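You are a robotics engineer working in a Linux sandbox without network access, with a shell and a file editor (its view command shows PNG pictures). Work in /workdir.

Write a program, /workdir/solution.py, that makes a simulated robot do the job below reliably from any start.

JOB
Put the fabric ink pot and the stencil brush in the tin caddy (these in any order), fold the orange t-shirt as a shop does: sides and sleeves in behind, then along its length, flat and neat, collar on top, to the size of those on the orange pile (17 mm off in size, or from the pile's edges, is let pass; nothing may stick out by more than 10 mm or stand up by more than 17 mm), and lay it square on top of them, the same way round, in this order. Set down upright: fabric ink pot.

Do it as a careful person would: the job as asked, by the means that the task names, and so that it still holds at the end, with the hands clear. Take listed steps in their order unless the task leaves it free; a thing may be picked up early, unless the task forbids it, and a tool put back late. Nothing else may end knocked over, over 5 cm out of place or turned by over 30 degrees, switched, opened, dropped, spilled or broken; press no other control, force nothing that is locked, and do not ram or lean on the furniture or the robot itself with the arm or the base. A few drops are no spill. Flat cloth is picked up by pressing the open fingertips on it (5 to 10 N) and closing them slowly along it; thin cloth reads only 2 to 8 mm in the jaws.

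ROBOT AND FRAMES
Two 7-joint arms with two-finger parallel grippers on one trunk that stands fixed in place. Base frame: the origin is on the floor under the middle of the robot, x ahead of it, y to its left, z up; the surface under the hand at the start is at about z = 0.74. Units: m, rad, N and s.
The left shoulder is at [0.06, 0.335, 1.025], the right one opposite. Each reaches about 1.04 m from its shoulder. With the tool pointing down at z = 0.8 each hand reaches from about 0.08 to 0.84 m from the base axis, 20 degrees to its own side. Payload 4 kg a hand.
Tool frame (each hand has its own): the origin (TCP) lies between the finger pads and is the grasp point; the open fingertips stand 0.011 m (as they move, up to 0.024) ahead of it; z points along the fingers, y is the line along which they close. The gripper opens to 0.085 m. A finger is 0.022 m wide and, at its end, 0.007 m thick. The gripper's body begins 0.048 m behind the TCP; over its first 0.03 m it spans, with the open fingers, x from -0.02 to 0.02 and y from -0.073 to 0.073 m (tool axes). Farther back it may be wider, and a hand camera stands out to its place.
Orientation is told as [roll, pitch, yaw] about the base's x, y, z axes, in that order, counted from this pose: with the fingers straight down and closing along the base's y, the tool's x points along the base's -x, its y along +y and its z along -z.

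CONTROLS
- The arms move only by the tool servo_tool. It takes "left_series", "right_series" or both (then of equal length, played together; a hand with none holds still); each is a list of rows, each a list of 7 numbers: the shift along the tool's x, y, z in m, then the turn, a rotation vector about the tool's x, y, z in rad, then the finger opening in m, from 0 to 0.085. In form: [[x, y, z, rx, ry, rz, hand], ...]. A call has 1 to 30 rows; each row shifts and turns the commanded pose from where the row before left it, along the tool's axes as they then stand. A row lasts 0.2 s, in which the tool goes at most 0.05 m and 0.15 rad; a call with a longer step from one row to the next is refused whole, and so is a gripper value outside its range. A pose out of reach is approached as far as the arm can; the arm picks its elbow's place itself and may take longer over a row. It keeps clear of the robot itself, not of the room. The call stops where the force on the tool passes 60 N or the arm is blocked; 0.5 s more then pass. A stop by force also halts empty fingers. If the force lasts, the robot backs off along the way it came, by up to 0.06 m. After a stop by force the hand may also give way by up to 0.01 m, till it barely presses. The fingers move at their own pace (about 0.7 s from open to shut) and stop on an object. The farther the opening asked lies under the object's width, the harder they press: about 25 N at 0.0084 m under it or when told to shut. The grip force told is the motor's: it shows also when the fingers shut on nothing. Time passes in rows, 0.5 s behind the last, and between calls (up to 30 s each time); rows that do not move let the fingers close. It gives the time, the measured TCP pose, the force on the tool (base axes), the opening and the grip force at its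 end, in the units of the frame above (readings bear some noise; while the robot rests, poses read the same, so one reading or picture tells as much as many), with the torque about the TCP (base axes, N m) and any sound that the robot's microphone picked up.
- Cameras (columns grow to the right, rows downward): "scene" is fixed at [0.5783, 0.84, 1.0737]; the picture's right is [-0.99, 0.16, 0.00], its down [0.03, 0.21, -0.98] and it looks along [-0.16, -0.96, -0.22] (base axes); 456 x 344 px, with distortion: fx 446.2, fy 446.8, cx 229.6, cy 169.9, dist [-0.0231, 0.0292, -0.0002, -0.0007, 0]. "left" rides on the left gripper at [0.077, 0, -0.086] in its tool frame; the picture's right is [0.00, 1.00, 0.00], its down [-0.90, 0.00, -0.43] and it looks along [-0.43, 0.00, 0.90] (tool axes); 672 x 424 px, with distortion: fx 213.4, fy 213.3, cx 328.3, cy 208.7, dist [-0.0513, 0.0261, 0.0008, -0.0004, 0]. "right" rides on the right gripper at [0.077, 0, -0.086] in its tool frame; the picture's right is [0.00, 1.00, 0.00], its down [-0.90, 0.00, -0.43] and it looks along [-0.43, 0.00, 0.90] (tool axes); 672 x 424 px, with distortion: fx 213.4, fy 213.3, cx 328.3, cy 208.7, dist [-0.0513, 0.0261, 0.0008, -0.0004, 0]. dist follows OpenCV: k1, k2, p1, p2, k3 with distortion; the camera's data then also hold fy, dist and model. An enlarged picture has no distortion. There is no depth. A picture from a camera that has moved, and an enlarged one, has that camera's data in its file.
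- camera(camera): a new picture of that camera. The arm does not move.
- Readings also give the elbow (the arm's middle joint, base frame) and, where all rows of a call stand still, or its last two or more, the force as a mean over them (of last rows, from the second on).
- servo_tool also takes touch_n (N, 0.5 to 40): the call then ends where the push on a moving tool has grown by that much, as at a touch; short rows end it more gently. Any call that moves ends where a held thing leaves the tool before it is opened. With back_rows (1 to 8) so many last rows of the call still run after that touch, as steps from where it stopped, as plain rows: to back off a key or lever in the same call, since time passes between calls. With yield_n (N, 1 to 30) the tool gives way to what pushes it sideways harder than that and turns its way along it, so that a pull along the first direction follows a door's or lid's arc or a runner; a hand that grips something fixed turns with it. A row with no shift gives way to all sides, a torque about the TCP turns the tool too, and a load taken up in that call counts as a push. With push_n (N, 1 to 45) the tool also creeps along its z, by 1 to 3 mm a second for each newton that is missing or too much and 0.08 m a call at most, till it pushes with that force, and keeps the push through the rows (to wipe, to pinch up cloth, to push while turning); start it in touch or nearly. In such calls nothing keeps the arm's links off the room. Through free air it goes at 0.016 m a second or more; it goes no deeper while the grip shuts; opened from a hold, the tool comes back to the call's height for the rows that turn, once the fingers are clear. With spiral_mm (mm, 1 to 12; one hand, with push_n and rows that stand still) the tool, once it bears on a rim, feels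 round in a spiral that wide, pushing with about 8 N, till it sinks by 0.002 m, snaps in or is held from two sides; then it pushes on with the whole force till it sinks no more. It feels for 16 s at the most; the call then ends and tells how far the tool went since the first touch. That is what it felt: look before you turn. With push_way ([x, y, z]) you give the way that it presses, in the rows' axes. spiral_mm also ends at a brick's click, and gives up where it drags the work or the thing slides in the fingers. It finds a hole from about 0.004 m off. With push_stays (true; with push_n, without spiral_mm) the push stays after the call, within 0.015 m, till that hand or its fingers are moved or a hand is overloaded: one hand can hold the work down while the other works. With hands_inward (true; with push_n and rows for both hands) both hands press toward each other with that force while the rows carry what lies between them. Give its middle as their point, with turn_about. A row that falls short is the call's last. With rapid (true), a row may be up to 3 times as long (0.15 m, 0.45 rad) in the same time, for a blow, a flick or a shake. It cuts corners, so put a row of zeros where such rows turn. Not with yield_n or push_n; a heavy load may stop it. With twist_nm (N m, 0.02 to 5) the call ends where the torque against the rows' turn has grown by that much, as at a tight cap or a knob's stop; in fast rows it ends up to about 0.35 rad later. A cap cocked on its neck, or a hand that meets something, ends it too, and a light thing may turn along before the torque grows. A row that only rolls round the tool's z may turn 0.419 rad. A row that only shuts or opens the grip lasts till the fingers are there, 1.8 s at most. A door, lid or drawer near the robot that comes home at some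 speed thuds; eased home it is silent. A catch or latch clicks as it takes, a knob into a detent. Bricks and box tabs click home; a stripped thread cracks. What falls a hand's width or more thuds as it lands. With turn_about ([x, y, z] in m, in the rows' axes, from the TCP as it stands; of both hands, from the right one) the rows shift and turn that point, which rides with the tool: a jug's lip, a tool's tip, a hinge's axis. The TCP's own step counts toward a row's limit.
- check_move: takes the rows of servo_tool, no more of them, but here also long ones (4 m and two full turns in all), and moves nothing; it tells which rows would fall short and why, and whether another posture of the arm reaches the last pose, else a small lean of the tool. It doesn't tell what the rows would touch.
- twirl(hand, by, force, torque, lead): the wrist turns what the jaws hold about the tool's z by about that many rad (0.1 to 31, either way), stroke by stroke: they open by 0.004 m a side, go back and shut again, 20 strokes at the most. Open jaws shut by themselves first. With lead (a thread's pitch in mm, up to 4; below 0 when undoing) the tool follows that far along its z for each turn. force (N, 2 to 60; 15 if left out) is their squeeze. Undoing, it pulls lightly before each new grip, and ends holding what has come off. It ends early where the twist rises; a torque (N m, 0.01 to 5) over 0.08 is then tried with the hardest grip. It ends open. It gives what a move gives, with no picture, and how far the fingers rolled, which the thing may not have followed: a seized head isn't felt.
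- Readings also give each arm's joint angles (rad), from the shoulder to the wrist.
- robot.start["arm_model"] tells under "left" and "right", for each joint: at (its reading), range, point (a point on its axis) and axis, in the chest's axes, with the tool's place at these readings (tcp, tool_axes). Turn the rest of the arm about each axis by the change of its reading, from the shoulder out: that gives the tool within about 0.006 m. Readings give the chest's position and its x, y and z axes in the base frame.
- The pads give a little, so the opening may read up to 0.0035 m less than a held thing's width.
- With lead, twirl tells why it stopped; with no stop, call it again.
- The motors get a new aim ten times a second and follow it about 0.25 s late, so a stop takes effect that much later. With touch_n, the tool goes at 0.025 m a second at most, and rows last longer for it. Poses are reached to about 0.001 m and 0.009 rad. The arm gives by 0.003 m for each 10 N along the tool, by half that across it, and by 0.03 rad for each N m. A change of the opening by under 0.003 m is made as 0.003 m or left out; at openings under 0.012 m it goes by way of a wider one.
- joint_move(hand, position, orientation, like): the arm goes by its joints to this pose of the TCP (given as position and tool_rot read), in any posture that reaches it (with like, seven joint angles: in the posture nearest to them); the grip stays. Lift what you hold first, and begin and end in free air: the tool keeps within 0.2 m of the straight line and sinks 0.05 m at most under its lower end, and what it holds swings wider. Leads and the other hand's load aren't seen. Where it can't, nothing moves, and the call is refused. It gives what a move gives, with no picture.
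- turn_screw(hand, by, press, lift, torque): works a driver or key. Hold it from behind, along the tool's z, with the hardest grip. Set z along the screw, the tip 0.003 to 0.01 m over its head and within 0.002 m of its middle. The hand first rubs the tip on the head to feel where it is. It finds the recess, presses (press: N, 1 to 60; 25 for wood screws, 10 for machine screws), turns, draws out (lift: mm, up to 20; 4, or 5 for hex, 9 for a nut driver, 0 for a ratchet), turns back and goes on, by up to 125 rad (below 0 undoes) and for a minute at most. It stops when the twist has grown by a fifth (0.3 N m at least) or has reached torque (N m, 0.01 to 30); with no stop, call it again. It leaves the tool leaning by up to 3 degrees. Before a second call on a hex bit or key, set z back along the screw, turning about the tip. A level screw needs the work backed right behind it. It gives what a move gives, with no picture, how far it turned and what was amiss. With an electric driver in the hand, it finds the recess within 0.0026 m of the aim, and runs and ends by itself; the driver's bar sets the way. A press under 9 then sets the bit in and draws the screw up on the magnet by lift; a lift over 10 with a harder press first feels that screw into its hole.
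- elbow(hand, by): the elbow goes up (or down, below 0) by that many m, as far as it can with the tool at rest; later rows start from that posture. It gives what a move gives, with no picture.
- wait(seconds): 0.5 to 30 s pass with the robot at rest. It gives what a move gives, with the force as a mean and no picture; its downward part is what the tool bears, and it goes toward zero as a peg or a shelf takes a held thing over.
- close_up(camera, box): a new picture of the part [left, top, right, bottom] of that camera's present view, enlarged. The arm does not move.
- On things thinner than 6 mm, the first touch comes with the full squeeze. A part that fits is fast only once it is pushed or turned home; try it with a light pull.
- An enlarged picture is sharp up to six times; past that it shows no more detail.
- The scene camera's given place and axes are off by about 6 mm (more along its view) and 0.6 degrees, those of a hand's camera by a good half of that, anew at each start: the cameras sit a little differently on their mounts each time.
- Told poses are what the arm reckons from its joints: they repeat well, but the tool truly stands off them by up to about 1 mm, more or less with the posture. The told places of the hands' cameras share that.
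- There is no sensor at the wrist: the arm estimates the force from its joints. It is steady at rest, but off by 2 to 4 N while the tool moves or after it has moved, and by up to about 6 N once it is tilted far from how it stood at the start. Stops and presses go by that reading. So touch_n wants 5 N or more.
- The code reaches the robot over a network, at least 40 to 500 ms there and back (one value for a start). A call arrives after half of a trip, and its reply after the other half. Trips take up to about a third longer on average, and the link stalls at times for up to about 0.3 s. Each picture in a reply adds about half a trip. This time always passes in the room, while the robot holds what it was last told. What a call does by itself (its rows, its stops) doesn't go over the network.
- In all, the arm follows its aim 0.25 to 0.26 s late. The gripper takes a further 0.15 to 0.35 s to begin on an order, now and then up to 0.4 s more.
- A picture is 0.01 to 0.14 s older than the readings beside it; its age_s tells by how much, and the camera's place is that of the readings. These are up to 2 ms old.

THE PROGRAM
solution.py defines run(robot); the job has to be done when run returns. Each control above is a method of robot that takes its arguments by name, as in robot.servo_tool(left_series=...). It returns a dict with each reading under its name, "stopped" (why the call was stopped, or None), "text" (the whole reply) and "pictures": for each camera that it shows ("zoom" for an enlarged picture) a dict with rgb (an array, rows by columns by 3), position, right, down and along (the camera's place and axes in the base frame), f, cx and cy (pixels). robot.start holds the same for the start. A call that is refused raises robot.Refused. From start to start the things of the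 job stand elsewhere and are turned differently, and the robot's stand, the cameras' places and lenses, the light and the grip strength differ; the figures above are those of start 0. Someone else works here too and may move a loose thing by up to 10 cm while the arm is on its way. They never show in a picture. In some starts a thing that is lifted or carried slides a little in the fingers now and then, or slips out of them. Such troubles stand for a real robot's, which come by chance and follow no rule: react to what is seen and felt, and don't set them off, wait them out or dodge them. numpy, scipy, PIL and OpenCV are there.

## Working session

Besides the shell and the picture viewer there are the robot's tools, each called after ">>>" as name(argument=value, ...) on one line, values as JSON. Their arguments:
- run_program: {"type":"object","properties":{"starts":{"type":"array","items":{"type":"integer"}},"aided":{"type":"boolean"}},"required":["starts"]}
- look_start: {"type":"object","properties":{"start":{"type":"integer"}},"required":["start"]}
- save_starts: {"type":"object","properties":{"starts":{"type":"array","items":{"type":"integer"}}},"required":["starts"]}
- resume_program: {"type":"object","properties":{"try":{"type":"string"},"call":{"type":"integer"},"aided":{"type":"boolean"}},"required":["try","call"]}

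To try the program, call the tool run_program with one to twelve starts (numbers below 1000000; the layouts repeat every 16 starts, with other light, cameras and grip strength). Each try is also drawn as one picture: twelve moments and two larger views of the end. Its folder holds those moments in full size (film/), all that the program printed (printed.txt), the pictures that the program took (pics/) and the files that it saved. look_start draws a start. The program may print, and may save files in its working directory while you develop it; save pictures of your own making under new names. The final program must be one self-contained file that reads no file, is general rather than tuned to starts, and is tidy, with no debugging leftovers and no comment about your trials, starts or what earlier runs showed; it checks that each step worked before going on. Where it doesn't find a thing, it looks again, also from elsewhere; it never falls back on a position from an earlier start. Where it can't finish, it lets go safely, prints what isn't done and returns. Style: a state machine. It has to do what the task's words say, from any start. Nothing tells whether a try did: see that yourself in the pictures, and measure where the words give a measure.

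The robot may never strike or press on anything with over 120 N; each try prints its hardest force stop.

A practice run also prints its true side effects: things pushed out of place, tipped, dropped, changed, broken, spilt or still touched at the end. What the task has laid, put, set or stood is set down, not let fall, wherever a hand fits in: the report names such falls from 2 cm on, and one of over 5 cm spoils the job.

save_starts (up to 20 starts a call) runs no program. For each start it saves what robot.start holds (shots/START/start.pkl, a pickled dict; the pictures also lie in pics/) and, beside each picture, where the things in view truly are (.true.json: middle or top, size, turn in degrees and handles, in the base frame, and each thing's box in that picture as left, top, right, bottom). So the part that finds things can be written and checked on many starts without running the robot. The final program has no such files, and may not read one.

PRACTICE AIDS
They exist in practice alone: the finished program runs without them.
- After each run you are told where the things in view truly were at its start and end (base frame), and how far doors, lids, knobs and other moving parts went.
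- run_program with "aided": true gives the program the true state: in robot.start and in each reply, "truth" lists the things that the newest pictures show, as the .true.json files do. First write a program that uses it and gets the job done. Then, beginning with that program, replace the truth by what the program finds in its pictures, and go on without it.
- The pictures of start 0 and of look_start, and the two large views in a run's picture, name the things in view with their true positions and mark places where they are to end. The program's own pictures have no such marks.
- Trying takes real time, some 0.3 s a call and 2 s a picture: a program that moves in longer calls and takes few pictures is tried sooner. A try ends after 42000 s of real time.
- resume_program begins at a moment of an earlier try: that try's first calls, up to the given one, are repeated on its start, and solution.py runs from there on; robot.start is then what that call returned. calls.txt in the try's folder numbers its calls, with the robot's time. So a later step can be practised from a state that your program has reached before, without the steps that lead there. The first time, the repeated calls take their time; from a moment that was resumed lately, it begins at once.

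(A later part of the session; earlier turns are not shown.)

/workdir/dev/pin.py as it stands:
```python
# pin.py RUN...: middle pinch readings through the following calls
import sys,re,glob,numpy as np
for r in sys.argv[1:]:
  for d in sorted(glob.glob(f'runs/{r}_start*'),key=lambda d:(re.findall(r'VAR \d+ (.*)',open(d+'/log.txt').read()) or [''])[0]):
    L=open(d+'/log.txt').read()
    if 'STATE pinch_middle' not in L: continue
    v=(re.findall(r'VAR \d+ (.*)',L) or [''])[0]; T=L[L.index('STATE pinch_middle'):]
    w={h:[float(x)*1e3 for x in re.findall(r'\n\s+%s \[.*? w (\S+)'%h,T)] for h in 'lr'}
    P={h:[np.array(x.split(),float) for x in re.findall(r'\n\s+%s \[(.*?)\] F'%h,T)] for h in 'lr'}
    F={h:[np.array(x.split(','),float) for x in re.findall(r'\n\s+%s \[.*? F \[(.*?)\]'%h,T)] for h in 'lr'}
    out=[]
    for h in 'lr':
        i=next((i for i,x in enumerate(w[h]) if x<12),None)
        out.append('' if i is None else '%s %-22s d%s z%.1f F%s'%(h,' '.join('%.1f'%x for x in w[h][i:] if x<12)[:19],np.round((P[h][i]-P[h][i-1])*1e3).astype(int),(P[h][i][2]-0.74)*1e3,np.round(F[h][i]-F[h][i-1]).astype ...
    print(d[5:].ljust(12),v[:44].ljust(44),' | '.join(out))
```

```bash
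cd /workdir; python3 dev/trk2.py 031; python3 dev/pin.py 031; python3 dev/ev.py 031; cat dev/ev.py | head -60
```

```text
031_start9 ('a', 260) strip ['0.4335x0.1815'] [(3.5, 3.5), (3.5, 5.1), (8.0, 9.0)] held [(7.0, 7.7)] o [0, 4]
    lay1     neck  105  -7 L  89 R  -87 tipL   6 tipR  48 hem  43 -34 | W 176 far -13  -1 near -10   9 u  16   9 top 0.829
    inspect  neck  105  -7 L  89 R  -87 tipL   6 tipR  48 hem  44 -34 | W 176 far -13  -1 near -11   5 u   3   2 top 0.817
031_start0 ('a', 260) strip ['0.4381x0.1761'] [(3.6, 3.6), (7.2, 7.9), (7.6, 8.3)] held [(6.8, 7.9)] o [4, 0]
    lay1     neck  108   4 L  97 R  -88 tipL -36 tipR  33 hem  50 -47 | W 186 far   6   9 near -11   5 u  14  18 top 0.831
    inspect  neck  108   4 L  97 R  -88 tipL -36 tipR  33 hem  50 -47 | W 186 far   6   9 near -10   8 u   0  -3 top 0.820
031_start6 ('a', 260) strip ['0.4302x0.1784'] [(3.6, 6.0), (4.4, 3.6), (6.4, 8.4)] held [(5.6, 8.0)] o [0, 1]
    lay1     neck  100  -2 L  87 R  -93 tipL -11 tipR  41 hem  52 -56 | W 181 far -10  -2 near -14   9 u  13  15 top 0.829
    inspect  neck  100  -2 L  88 R  -94 tipL -11 tipR  42 hem  53 -56 | W 183 far  -9  -3 near -17   7 u   2   3 top 0.816
031_start11 ('a', 260) strip ['0.4357x0.1819'] [(3.6, 6.8), (7.2, 7.6), (8.0, 7.6)] held [(6.8, 6.8)] o [3, 2]
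    lay1     neck  102   0 L  96 R  -97 tipL -31 tipR  36 hem  56 -59 | W 194 far   1  -3 near  -6   5 u  17  14 top 0.832
    inspect  neck  102   0 L  96 R  -97 tipL -32 tipR  35 hem  56 -59 | W 194 far   1  -3 near -11   2 u  -1   0 top 0.817
031_start4 ('a', 260) strip ['0.4362x0.1767'] [(3.3, 7.3), (7.7, 7.3), (7.7, 7.7)] held [(6.8, 7.3)] o [4, 3]
    lay1     neck  104  -2 L  98 R  -95 tipL -30 tipR  34 hem  46 -51 | W 194 far   0  -4 near -10  17 u  14  14 top 0.831
    inspect  neck  104  -3 L  99 R  -95 tipL -29 tipR  35 hem  46 -51 | W 195 far   0  -5 near  -8  10 u   3   0 top 0.817
031_start2 ('a', 260) strip ['0.4389x0.1832'] [(3.6, 6.5), (3.6, 6.8), (6.8, 7.7)] held [(6.5, 7.1)] o [1, 0]
    lay1     neck   97   5 L  83 R  -95 tipL -38 tipR   6 hem  65 -40 | W 178 far  -6   4 near  -2   5 u  19  17 top 0.832
    inspect  neck   98   5 L  83 R  -96 tipL -38 tipR   6 hem  65 -40 | W 179 far  -6   3 near  -9   8 u   0  -4 top 0.819
031_start5 ('b', 1400) strip ['0.4357x0.1775'] [(3.6, 4.0), (5.2, 4.4), (8.4, 7.2)] held [(7.2, 6.8)] o [3, 4]
    lay1     neck  106  -5 L  95 R  -95 tipL -19 tipR  39 hem  45 -54 | W 190 far  -5  -7 near  -6  10 u  18  19 top 0.830
    inspect  neck  106  -5 L  96 R  -95 tipL -19 tipR  40 hem  45 -54 | W 191 far  -4  -7 near  -4   9 u  12   1 top 0.819
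031_start10 ('b', 1400) strip ['0.4379x0.1820'] [(3.6, 3.6), (3.6, 3.6), (5.9, 7.2)] held [(5.6, 6.5)] o [0, 1]
    lay1     neck  101  -1 L  87 R  -94 tipL -47 tipR  40 hem  26 -62 | W 181 far  -9  -2 near -13   3 u  14  11 top 0.831
    inspect  neck  101  -1 L  88 R  -94 tipL -47 tipR  40 hem  26 -62 | W 182 far  -8  -2 near  -6   4 u  10  -7 top 0.816
031_start1 ('b', 1400) strip ['0.4344x0.1757'] [(6.5, 6.5), (6.1, 6.8), (6.5, 8.5)] held [(5.4, 7.5)] o [0, 12, 5, 6]
    lay1     neck  107  -8 L  87 R  -96 tipL -33 tipR  29 hem  38 -65 | W 183 far -16 -11 near  -3  12 u  19  11 top 0.827
    inspect  neck  110   1 L  89 R  -98 tipL -30 tipR  29 hem  46 -58 | W 187 far  -4  -3 near  -5   4 u   4   1 top 0.815
031_start7 ('b', 1400) strip ['0.4315x0.1716'] [(3.6, 3.9), (3.6, 7.5), (7.3, 7.5)] held [(6.5, 7.3)] o [15, 3, 14, 10]
    lay1     neck  100   2 L  89 R  -98 tipL -26 tipR  39 hem  58 -33 | W 188 far  -2  -2 near  -7  10 u  22  13 top 0.831
    inspect  neck  101  -3 L 112 R  -98 tipL -19 tipR  40 hem  52 -46 | W 211 far  14  -8 near -13   8 u   0  -8 top 0.819
031_start13 ('b', 1400) strip ['0.4339x0.1738'] [(3.5, 3.5), (7.4, 3.9), (9.0, 7.0)] held [(7.0, 6.6)] o [0, 6]
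    lay1     neck  104  -2 L  85 R  -96 tipL -37 tipR  40 hem  50 -23 | W 182 far -12  -5 near  -7   9 u  20  16 top 0.823
    inspect  neck  104  -2 L  86 R  -97 tipL -37 tipR  40 hem  50 -23 | W 184 far -11  -6 near  -6   7 u   9  -2 top 0.817
031_start3 ('b', 1400) strip ['0.4341x0.1784'] [(6.4, 7.2), (6.7, 4.5), (7.7, 7.7)] held [(6.7, 7.2)] o [0, 10, 2, 4]
    lay1     neck  100  -5 L  86 R  -95 tipL -43 tipR  35 hem  40 -71 | W 182 far -13  -7 near  -6   7 u  19  13 top 0.829
    inspect  neck  102   2 L  84 R  -98 tipL -39 tipR  29 hem  48 -63 | W 183 far  -7  -2 near  -6   2 u   0   4 top 0.815
031_start9   ('a', 260)                                   l 8.0 7.7 7.0            d[12 -1 -6] z29.2 F[ 0  2 13] | r 9.0 7.7 7.7            d[ 3  1 -6] z28.1 F[ 0  0 10]
031_start0   ('a', 260)                                   l 7.6 7.2 6.8            d[12  0 -6] z28.8 F[-1  1  9] | r 8.3 7.9 7.9            d[ 3  1 -5] z28.4 F[ 1  1 12]
031_start6   ('a', 260)                                   l 6.4 6.0 5.6            d[ 9 -1 -7] z28.9 F[-1 -2 10] | r 8.4 8.0 8.0            d[ 3  2 -5] z28.8 F[ 2  0 10]
031_start11  ('a', 260)                                   l 8.0 7.2 6.8            d[11 -1 -5] z29.0 F[ 1  0 12] | r 7.6 7.2 6.8            d[ 3  2 -6] z27.9 F[ 1 -2 10]
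031_start4   ('a', 260)                                   l 7.7 6.8 6.8            d[12 -1 -8] z28.0 F[ 0  0 12] | r 7.7 7.3 7.3            d[ 2  2 -5] z28.4 F[0 1 9]
031_start2   ('a', 260)                                   l 6.8 6.8 6.5            d[ 3 -1 -1] z28.9 F[-2 -1  5] | r 10.0 7.7 7.7 7.1       d[ 3  2 -5] z29.6 F[-1 -2  2]
031_start5   ('b', 1400)                                  l 8.4 7.2 7.2            d[12 -2 -7] z28.3 F[-1 -3 13] | r 7.2 6.8 6.8            d[ 3  2 -6] z28.0 F[0 0 9]
031_start10  ('b', 1400)                                  l 5.9 5.6 5.6            d[11 -1 -7] z28.6 F[ 1  2 10] | r 7.2 6.8 6.5            d[ 3  1 -6] z28.1 F[ 0  0 11]
031_start1   ('b', 1400)                                  l 6.5 6.1 5.4 5.4        d[12  0 -7] z28.2 F[0 1 8] | r 8.5 8.2 7.5 7.5        d[ 3  2 -4] z29.8 F[ 1  0 11]
031_start7   ('b', 1400)                                  l 7.3 6.5 6.5 6.5        d[13 -1 -8] z28.0 F[ 1  1 12] | r 7.5 7.3 7.3 7.3        d[ 3  2 -6] z27.8 F[ 0 -2 10]
031_start13  ('b', 1400)                                  l 9.0 7.4 7.0            d[11  0 -6] z29.0 F[ 0  1 12] | r 7.0 6.6 6.6            d[ 3  1 -6] z28.1 F[-1 -1 11]
031_start3   ('b', 1400)                                  l 7.7 6.7 6.7 6.7        d[13 -2 -6] z29.0 F[ 0 -2 12] | r 7.7 7.2 7.2 7.2        d[ 2  1 -6] z28.5 F[0 0 8]
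# ev.py RUN [extra zooms] [starts...] -> tmp/m.png: last right picture from above with the true pile box, and the last zooms
import sys,glob,cv2,numpy as np; sys.path.insert(0,'/workdir/dev')
from util import *
def pile(s):
    s%=16
    return {5:(0.536,-0.41,1),10:(0.536,-0.41,1),13:(0.586,-0.36,1),8:(0.530,-0.359,0)}.get(s,(0.536,-0.36,1))
def tile(d,extra=0):
    s=int(d.split('start')[1]); px,py,yaw=pile(s)
    f=sorted(glob.glob(d+'/pics/*_right.png'))[-1]; p=loadpic(f)
    im=np.ascontiguousarray(ortho(p,0.80,px-0.15,px+0.1495,py-0.15,py+0.1495,0.001))[:300,:300].copy()
    a=np.radians(yaw); R=np.array([[np.cos(a),-np.sin(a)],[np.sin(a),np.cos(a)]])
    q=np.array([[1,1],[1,-1],[-1,-1],[-1,1]])*[0.1145,0.0945]@R.T
    cv2.polylines(im,[np.round(150-q[:,::-1]*1000).astype(np.int32)],True,(0,255,0),1)
    cv2.putText(im,d.split('/')[-1],(2,12),0,0.45,(0,0,255),1); out=[im]
    for z in sorted(glob.glob(d+'/pics/*_zoom.png'))[::-1][:1+extra]:
        a=cv2.imread(z)[:,:,::-1]; k=min(360/a.shape[1],300/a.shape[0]); a=cv2.resize(a,None,fx=k,fy=k,interpolation=cv2.INTER_AREA)
        out.append(np.pad(a,((0,300-a.shape[0]),(0,360-a.shape[1]),(0,0))))
    o=np.hstack(out); return np.pad(o,((0,0),(0,300+360*(1+extra)-o.shape[1]),(0,0)))
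if __name__=='__main__':
    ex=int(sys.argv[2]) if len(sys.argv)>2 else 0; n=3 if ex==0 else 2
    D=sorted(glob.glob(f'runs/{sys.argv[1]}_start*'),key=lambda s:int(s.split('start')[1]))
    if sys.argv[3:]: D=[d for d in D if d.split('start')[1] in sys.argv[3:]]
    T=[tile(d,ex) for d in D]
    T+=[np.zeros_like(T[0])]*(-len(T)%n)
    save('tmp/m.png',np.vstack([np.hstack(T[i:i+n]) for i in range(0,len(T),n)]))
```

View /workdir/tmp/m.png

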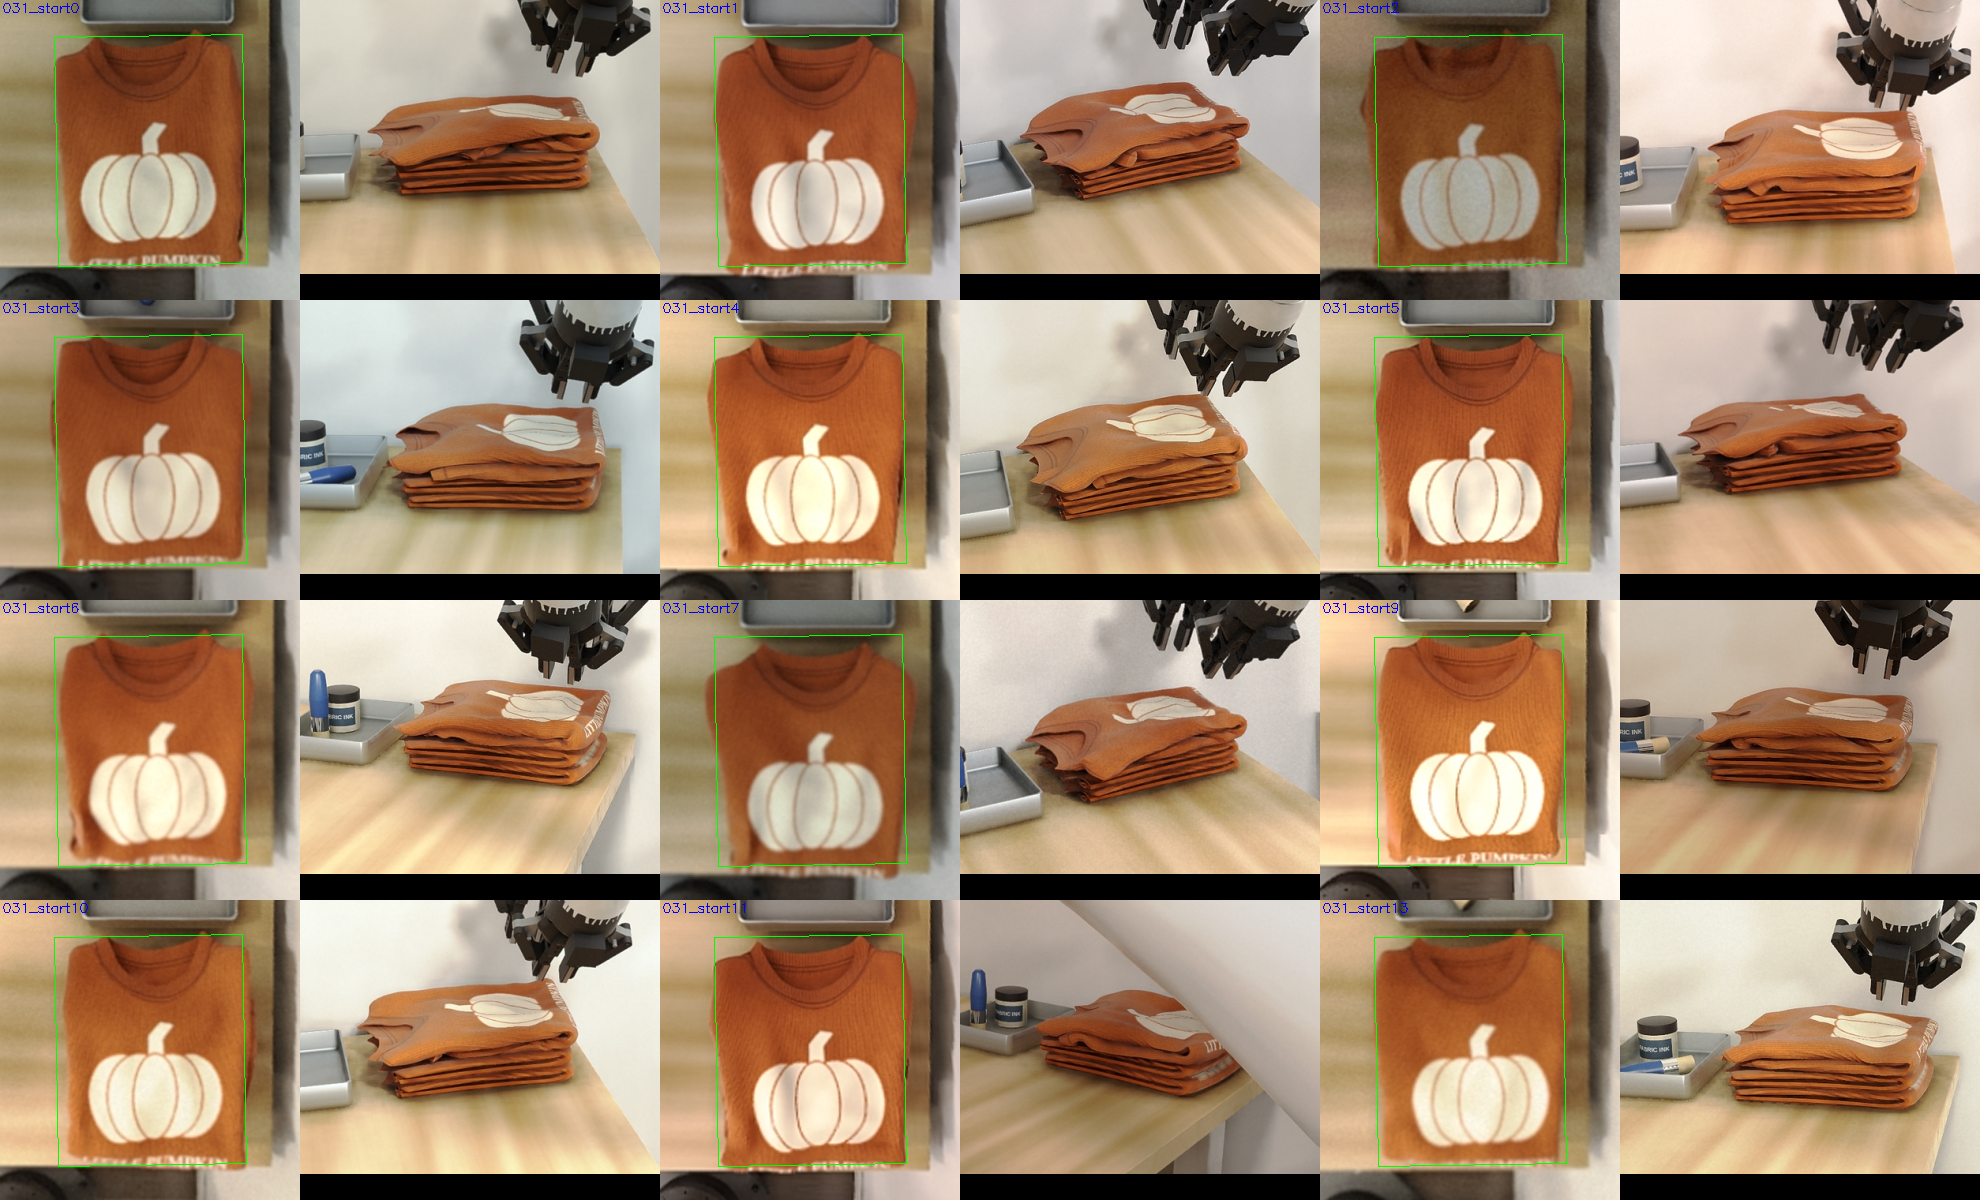

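```bash
cd /workdir; cat src/p3_find.py; cat runs/031_start7/log.txt | tail -40; ls runs/031_start7/pics | tail -30
```

```text
# ---------------------------------------------------------------- the shirt, the pile and the caddy

@dataclass(frozen=True)
class Panel:
    """A flat thing: its frame lies in its middle, with u along its length."""
    frame: Frame
    length: float
    width: float
    top: float = CLOTH_Z

    @property
    def foot(self):
        """Its frame, moved to the middle of the end where u is least."""
        return self.frame.moved(u=-self.length / 2)

    def distance(self, point):
        """How far a point lies outside it, seen from above; below zero inside."""
        return float(np.max(np.abs(self.frame.local(point)) - [self.length / 2, self.width / 2]))


def measure_shirt(outline):
    """The open shirt as a panel as wide as its body, with u from the hem to the collar."""
    points = outline[::3]
    tree = cKDTree(outline)
    centre = Frame(*middle(outline))

    def lopsidedness(x):
        frame = centre.moved(turn=x[0]).moved(v=x[1] / 100)
        mirrored = frame.local(points) * [1, -1] @ about("z", frame.yaw)[:2, :2].T + [frame.x, frame.y]
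        return np.minimum(tree.query(mirrored)[0], 0.02).mean()

    rough = min(range(-90, 90, 3), key=lambda turn: lopsidedness([turn, 0]))
    fit = minimize(lopsidedness, [rough, 0], method="Nelder-Mead",
                   options={"initial_simplex": [[rough, 0], [rough + 1, 0], [rough, 0.3]], "xatol": 0.01})
    frame = centre.moved(turn=fit.x[0]).moved(v=fit.x[1] / 100)
    u, v = frame.local(outline).T
    if u[np.abs(v).argmax()] < 0:            # the sleeves are at the collar's end
        frame, u, v = frame.moved(turn=180), -u, -v
    hem = np.median(u[(u < 0) & (np.abs(v) < 0.1)])
    body = (u > hem + 0.02) & (u < hem + 0.15)
    shirt = Panel(frame.moved(u=(hem + u.max()) / 2), u.max() - hem, 2 * np.median(np.abs(v[body])))
    return shirt if fit.fun < 0.005 and 0.3 < shirt.length < 0.6 and np.ptp(v) > shirt.width + 0.05 else None


def side_line(outline, frame, side, span):
    """The edge on one side (1 left, -1 right) of a frame's u axis as a line v = offset + slope * u."""
    u, v = frame.local(outline).T
    chosen = (u > span[0]) & (u < span[1]) & (side * v > 0)
    if chosen.sum() < 20:
        raise Trouble("an edge of the cloth is not where it should be")
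    return robust_line(u[chosen], v[chosen])


def midline(outline, yaw):
    """A frame on the line midway between the side edges of folded cloth, and the width there."""
    frame = Frame(*middle(outline), yaw)
    for _ in range(2):
        u = frame.local(outline)[:, 0]
        left, right = (side_line(outline, frame, side, (u.min() + 0.025, u.max() - 0.04)) for side in (1, -1))
        frame = frame.moved(v=(left[0] + right[0]) / 2, turn=np.degrees(left[1] + right[1]) / 2)
    return frame, left[0] - right[0]


def measure_strip(outline, yaw):
    """The shirt with both sides folded in, with u from the hem to the collar."""
    frame, width = midline(outline, yaw)
    u, v = frame.local(outline).T
    hem = np.median(u[(u < 0) & (np.abs(v) < 0.4 * width)])
    return Panel(frame.moved(u=(hem + u.max()) / 2), u.max() - hem, width)


def measure_stack(outline, yaw, top):
    """The box round a folded shirt, whose print may reach its edge; u runs about along `yaw`."""
    outline = convex(outline)
    frame, _ = midline(outline, yaw)
    seen = frame.local(outline)
    return Panel(frame.moved(*(seen.min(0) + seen.max(0)) / 2), *np.ptp(seen, axis=0), top)


def overhang(view, pile, side):
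    """How far cloth stands out over the far half of the pile on one side (1 left, -1 right)."""
    outward = np.arange(-0.03, 0.045, 0.001)
    points = pile.frame.grid(pile.length * np.arange(0.2, 0.45, 0.01), side * (pile.width / 2 + outward), pile.top + 0.012)
    redness = view.sample(view.redness, points)
    level = (np.median(redness[:, :15]) + np.percentile(redness[:, -8:], 75)) / 2
    edges = outward[np.argmax((redness < level) & (outward > -0.005), axis=1)]
    fringe = 0.005           # the pile's lower shirts show this much beyond the top one
    return max(0.0, np.percentile(edges, 85) - fringe)


CADDY = Panel(Frame(0, 0), length=0.12, width=0.17, top=TABLE_Z + 0.03)
CADDY_FLOOR_Z = TABLE_Z + 0.003
CADDY_WALL = 0.007


def find_caddy(view, near, reach):
    """The grey rectangle of the caddy's size with wood around it, within `reach` of a frame."""
    step, border = 0.002, 0.014
    inside = np.ones((round(CADDY.length / step), round(CADDY.width / step)), np.float32)
    inside = np.pad(inside, round(border / step))
    ring = 1 - inside
    span = np.arange(-reach - 0.1, reach + 0.1, step)

    def best_at(turn):
        frame = Frame(near.x, near.y, turn)
        points = frame.grid(span, span, CADDY.top)
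        grey, wood, clear = (view.sample(mask, points) for mask in (view.masks["grey"], view.masks["warm"], view.clear))

        def total(image, kernel):
            return cv2.matchTemplate(image, kernel, cv2.TM_CCORR) / kernel.sum()

        filled = total(clear - 2 * wood, inside) / np.maximum(total(clear, inside), 0.6)
        framed = total(wood - grey, ring) / np.maximum(total(clear, ring), 0.5)
        score = (filled + framed) / 2 * (total(grey, inside) > 0.25)
        i, j = np.unravel_index(score.argmax(), score.shape)
        offset = span[0] + step * (np.array([i, j]) + (np.array(inside.shape) - 1) / 2)
        return score[i, j], frame.moved(*offset)

    def best_of(turns):
        return max((best_at(turn) for turn in turns), key=lambda found: found[0])

    score, frame = best_of(best_of(range(-90, 90, 10))[1].yaw + np.arange(-6, 7, 1.5))
    return replace(CADDY, frame=frame) if score > 0.6 else None


# ---------------------------------------------------------------- the pot and the brush

@dataclass(frozen=True)
class Kind:
    """A round thing, known in a picture by one part of one colour."""
    name: str
    height: float
    radius: float
    core: str                # the View's mask that shows the core of that part
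    colour: str              # and the one that shows all of it
    profile: tuple           # that part: (distance from the thing's middle along its axis, radius)
    hold: float              # where along its axis it is gripped


POT = Kind("fabric ink pot", 0.052, 0.024, "dark", "dark", ((0.015, 0.0235), (0.026, 0.0235)), 0.012)
BRUSH = Kind("stencil brush", 0.094, 0.012, "blue", "bluish",
             ((-0.006, 0.011), (0.012, 0.012), (0.043, 0.008), (0.047, 0.005)), 0.012)


@dataclass(frozen=True)
class Thing:
    """A pot or brush on the table or over it. When it lies, the frame's u runs from its foot to its top."""
    kind: Kind
    frame: Frame
    upright: bool
    floor: float = TABLE_Z

    def point(self, along=0.0):
        if self.upright:
            return self.frame.point(z=self.floor + self.kind.height / 2 + along)
        return self.frame.point(u=along, z=self.floor + self.kind.radius)

    def surface(self):
        """Points all over the coloured part."""
        angles = np.linspace(0, 2 * np.pi, 20, endpoint=False)[:, None]
        first = heading(self.frame.yaw) if self.upright else UP
        circle = np.cos(angles) * first + np.sin(angles) * heading(self.frame.yaw + 90)
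        return np.vstack([self.point(along) + radius * circle for along, radius in self.kind.profile])


def agreement(thing, view, least_in_view=0.6):
    """Overlap (0 to 1) of the thing's coloured part with that colour in the picture."""
    hull = cv2.convexHull(view.project(thing.surface()).astype(np.float32))[:, 0]
    border = 0.2 * np.sqrt(area(hull)) + 2
    low = np.maximum(hull.min(0) - border, 0).astype(int)
    high = np.minimum(hull.max(0) + border + 1, view.clear.shape[::-1]).astype(int)
    if (high - low).min() < 4:
        return 0.0
    size, scale = high - low, 4
    fine = np.zeros(size[::-1] * scale, np.uint8)
    cv2.fillConvexPoly(fine, np.round(((hull - low + 0.5) * scale - 0.5) * 16).astype(np.int32), 255, shift=4)
    window = np.s_[low[1]:high[1], low[0]:high[0]]
    model = cv2.resize(fine, tuple(map(int, size)), interpolation=cv2.INTER_AREA) / 255 * view.clear[window]
    if model.sum() < least_in_view * area(hull) + 1:
        return 0.0
    seen = view.masks[thing.kind.colour][window]
    return np.minimum(model, seen).sum() / np.maximum(model, seen).sum()


def mean_agreement(thing, views):
    """The agreement in the two views that show the thing best."""
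    return np.mean(sorted(agreement(thing, view) for view in views)[-2:])


def guesses(kind, view):
    """For each patch of the right colour and about the right size, the poses that could show so."""
    mask = cv2.morphologyEx(view.masks[kind.core].astype(np.uint8), cv2.MORPH_OPEN, np.ones((3, 3), np.uint8))
    _, _, stats, centres = cv2.connectedComponentsWithStats(mask)
    along = np.mean([ring[0] for ring in kind.profile])
    for size, centre in zip(stats[1:, cv2.CC_STAT_AREA], centres[1:]):
        for upright, yaw in [(True, 0)] + [(False, yaw) for yaw in range(0, 360, 20)]:
            offset = Thing(kind, Frame(0, 0, yaw), upright).point(along)
            x, y, _ = view.ground([centre], offset[2])[0] - offset
            thing = Thing(kind, Frame(x, y, yaw), upright)
            if not 0.25 < size / (area(cv2.convexHull(view.project(thing.surface()).astype(np.float32))) + 1) < 4:
                break
            yield thing


def settle(thing, views):
    """The pose near this one that agrees best with the views."""
    def posed(x):
        turn = 0 if thing.upright else 3 * x[2]
        return replace(thing, frame=thing.frame.moved(x[0] / 1000, x[1] / 1000, turn))

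    fit = minimize(lambda x: -mean_agreement(posed(x), views), np.zeros(3), method="Nelder-Mead",
                   options={"initial_simplex": np.vstack([np.zeros(3), 3 * np.eye(3)]), "xatol": 0.2, "fatol": 0.002})
    return -fit.fun, posed(fit.x)


def find_thing(kind, views, near, reach, upright=None):
    """The pot or brush within `reach` of a point, as all these views show it; None if they don't."""
    found = [thing for view in views for thing in guesses(kind, view)
             if np.linalg.norm(thing.point()[:2] - near[:2]) < reach and upright in (None, thing.upright)]
    found.sort(key=lambda thing: -mean_agreement(thing, views))
    best = [thing for thing in found if thing.upright][:2] + [thing for thing in found if not thing.upright][:4]
    score, thing = max((settle(thing, views) for thing in best), key=lambda fit: fit[0], default=(0, None))
    return thing if score > 0.55 else None


def sag_of(thing, view):
    """How much lower than this the hand's own camera sees a thing that the hand holds."""
    poses = [replace(thing, frame=thing.frame.moved(u=ahead), floor=thing.floor - sag)
             for sag in np.arange(-0.004, 0.031, 0.002) for ahead in np.arange(-0.009, 0.01, 0.0015)]
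    return thing.floor - max(poses, key=lambda pose: agreement(pose, view, 0.2)).floor

STATE turn_onto_pile call=86 real=977
  [87] t=236.8 servo_tool   
       l [ 0.4364 -0.2998  0.825 ] F [-1.4, 1.3, -1.0] w 0.0065 el [0.41 0.18 1.21] q [ 0.4  1.1 -0.9  1.6  1.9  0.4 -0.7]
       r [ 0.438  -0.4104  0.8246] F [0.4, -0.5, 0.7] w 0.0073 el [ 0.24 -0.32  1.41] q [ 0.1  0.4  0.2  2.3  0.1  0.1 -1.6]
    HELD 0.0065 0.0073 yaw 0.0
STATE square_up call=87 real=1152
  [88] t=236.8 camera left  
    TRUTH lay1 {'corners': [[0.633, -0.455, 0.788], [0.621, -0.267, 0.786], [0.443, -0.275, 0.793], [0.436, -0.446, 0.818]], 'top_z': 0.831, 'own_corners': [[0.602, -0.3, 0.786], [0.588, -0.393, 0.791], [0.584, -0.317, 0.808], [0.586, -0.383, 0.792]], 'neck': [0.636, -0.356, 0.783]}
    = overhang 0.015000000000000045
  [89] t=236.8 camera right  
    = overhang 0.0030000000000000348
  [90] t=243.5 servo_tool   
       l [ 0.4405 -0.2992  0.826 ] F [-0.6, 0.3, -0.8] w 0.0065 el [0.4  0.17 1.22] q [ 0.5  1.1 -0.8  1.5  1.7  0.3 -0.6]
       r [ 0.4357 -0.4098  0.8251] F [2.0, 0.4, 0.8] w 0.0073 el [ 0.24 -0.32  1.41] q [ 0.1  0.4  0.3  2.3  0.1  0.1 -1.6]
    HELD 0.0065 0.0073 yaw -2.750197416627954
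STATE square_up call=90 real=1317
  [91] t=243.5 camera left  
    TRUTH lay2 {'corners': [[0.625, -0.461, 0.781], [0.616, -0.25, 0.781], [0.448, -0.274, 0.794], [0.432, -0.445, 0.819]], 'top_z': 0.832, 'own_corners': [[0.608, -0.306, 0.785], [0.585, -0.406, 0.791], [0.584, -0.322, 0.798], [0.582, -0.382, 0.791]], 'neck': [0.638, -0.362, 0.783]}
    = overhang 0.014400000000000041
  [92] t=243.5 camera right  
    = overhang 0.01000000000000004
STATE release call=92 real=1327
  [93] t=247.5 servo_tool   
       l [ 0.4493 -0.2759  0.8283] F [-1.9, 0.4, -0.9] w 0.02 el [0.42 0.21 1.2 ] q [ 0.3  1.2 -1.   1.5  1.4  0.3 -0.2]
       r [ 0.4448 -0.43    0.8294] F [0.3, -0.2, 1.0] w 0.02 el [ 0.26 -0.26  1.39] q [ 0.4  0.5  0.5  2.2  0.4  0.3 -2. ]
  [94] t=248.6 servo_tool  {'push_n': 10} 
       l [ 0.4501 -0.2812  0.8226] F [-0.6, 1.1, 0.0] w 0.02 el [0.42 0.21 1.2 ] q [ 0.4  1.2 -1.   1.5  1.4  0.3 -0.2]
       r [ 0.4456 -0.4321  0.8235] F [-0.5, -1.1, 1.2] w 0.02 el [ 0.26 -0.26  1.39] q [ 0.3  0.5  0.5  2.2  0.4  0.3 -2. ]
  [95] t=250.1 servo_tool   
       l [ 0.4495 -0.2771  0.8858] F [-1.7, 1.8, -1.0] w 0.02 el [0.42 0.23 1.22] q [ 0.3  1.1 -1.1  1.5  1.3  0.5 -0.1]
       r [ 0.4446 -0.4288  0.8876] F [-0.1, -1.1, 1.7] w 0.02 el [ 0.2  -0.28  1.42] q [ 0.4  0.4  0.4  2.1  0.4  0.5 -1.9]
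STATE inspect call=95 real=1394
  [96] t=250.1 close_up scene  
  [97] t=253.4 servo_tool   
       l [0.4834 0.0969 0.9846] F [0.2, 1.1, -1.3] w 0.0853 el [0.35 0.51 1.27] q [-0.5  1.  -1.6  1.7  0.8  1.2  0.5]
       r [ 0.5343 -0.2932  1.0058] F [0.5, -0.6, 0.1] w 0.0853 el [ 0.24 -0.28  1.41] q [ 0.3  0.4  0.2  1.4  0.   1.3 -1.6]
  [98] t=257.1 servo_tool   
       r [ 0.465  -0.3617  1.0583] F [-0.5, -1.2, -0.5] w 0.0853 el [ 0.13 -0.34  1.44] q [-0.1  0.2  0.   1.6 -0.   1.2  0.1]
  [99] t=257.1 camera right  
    TRUTH inspect {'corners': [[0.625, -0.461, 0.78], [0.617, -0.25, 0.78], [0.42, -0.281, 0.804], [0.415, -0.448, 0.798]], 'top_z': 0.819, 'own_corners': [[0.608, -0.306, 0.785], [0.586, -0.406, 0.791], [0.585, -0.322, 0.799], [0.583, -0.382, 0.791]], 'neck': [0.638, -0.362, 0.783]}
053_right.json
053_right.png
058_right.json
058_right.png
060_right.json
060_right.png
067_right.json
067_right.png
074_right.json
074_right.png
078_right.json
078_right.png
093_right.json
093_right.png
103_right.json
103_right.png
112_scene.json
112_scene.png
116_left.json
116_left.png
117_right.json
117_right.png
119_left.json
119_left.png
120_right.json
120_right.png
125_zoom.json
125_zoom.png
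128_right.json
128_right.png
```

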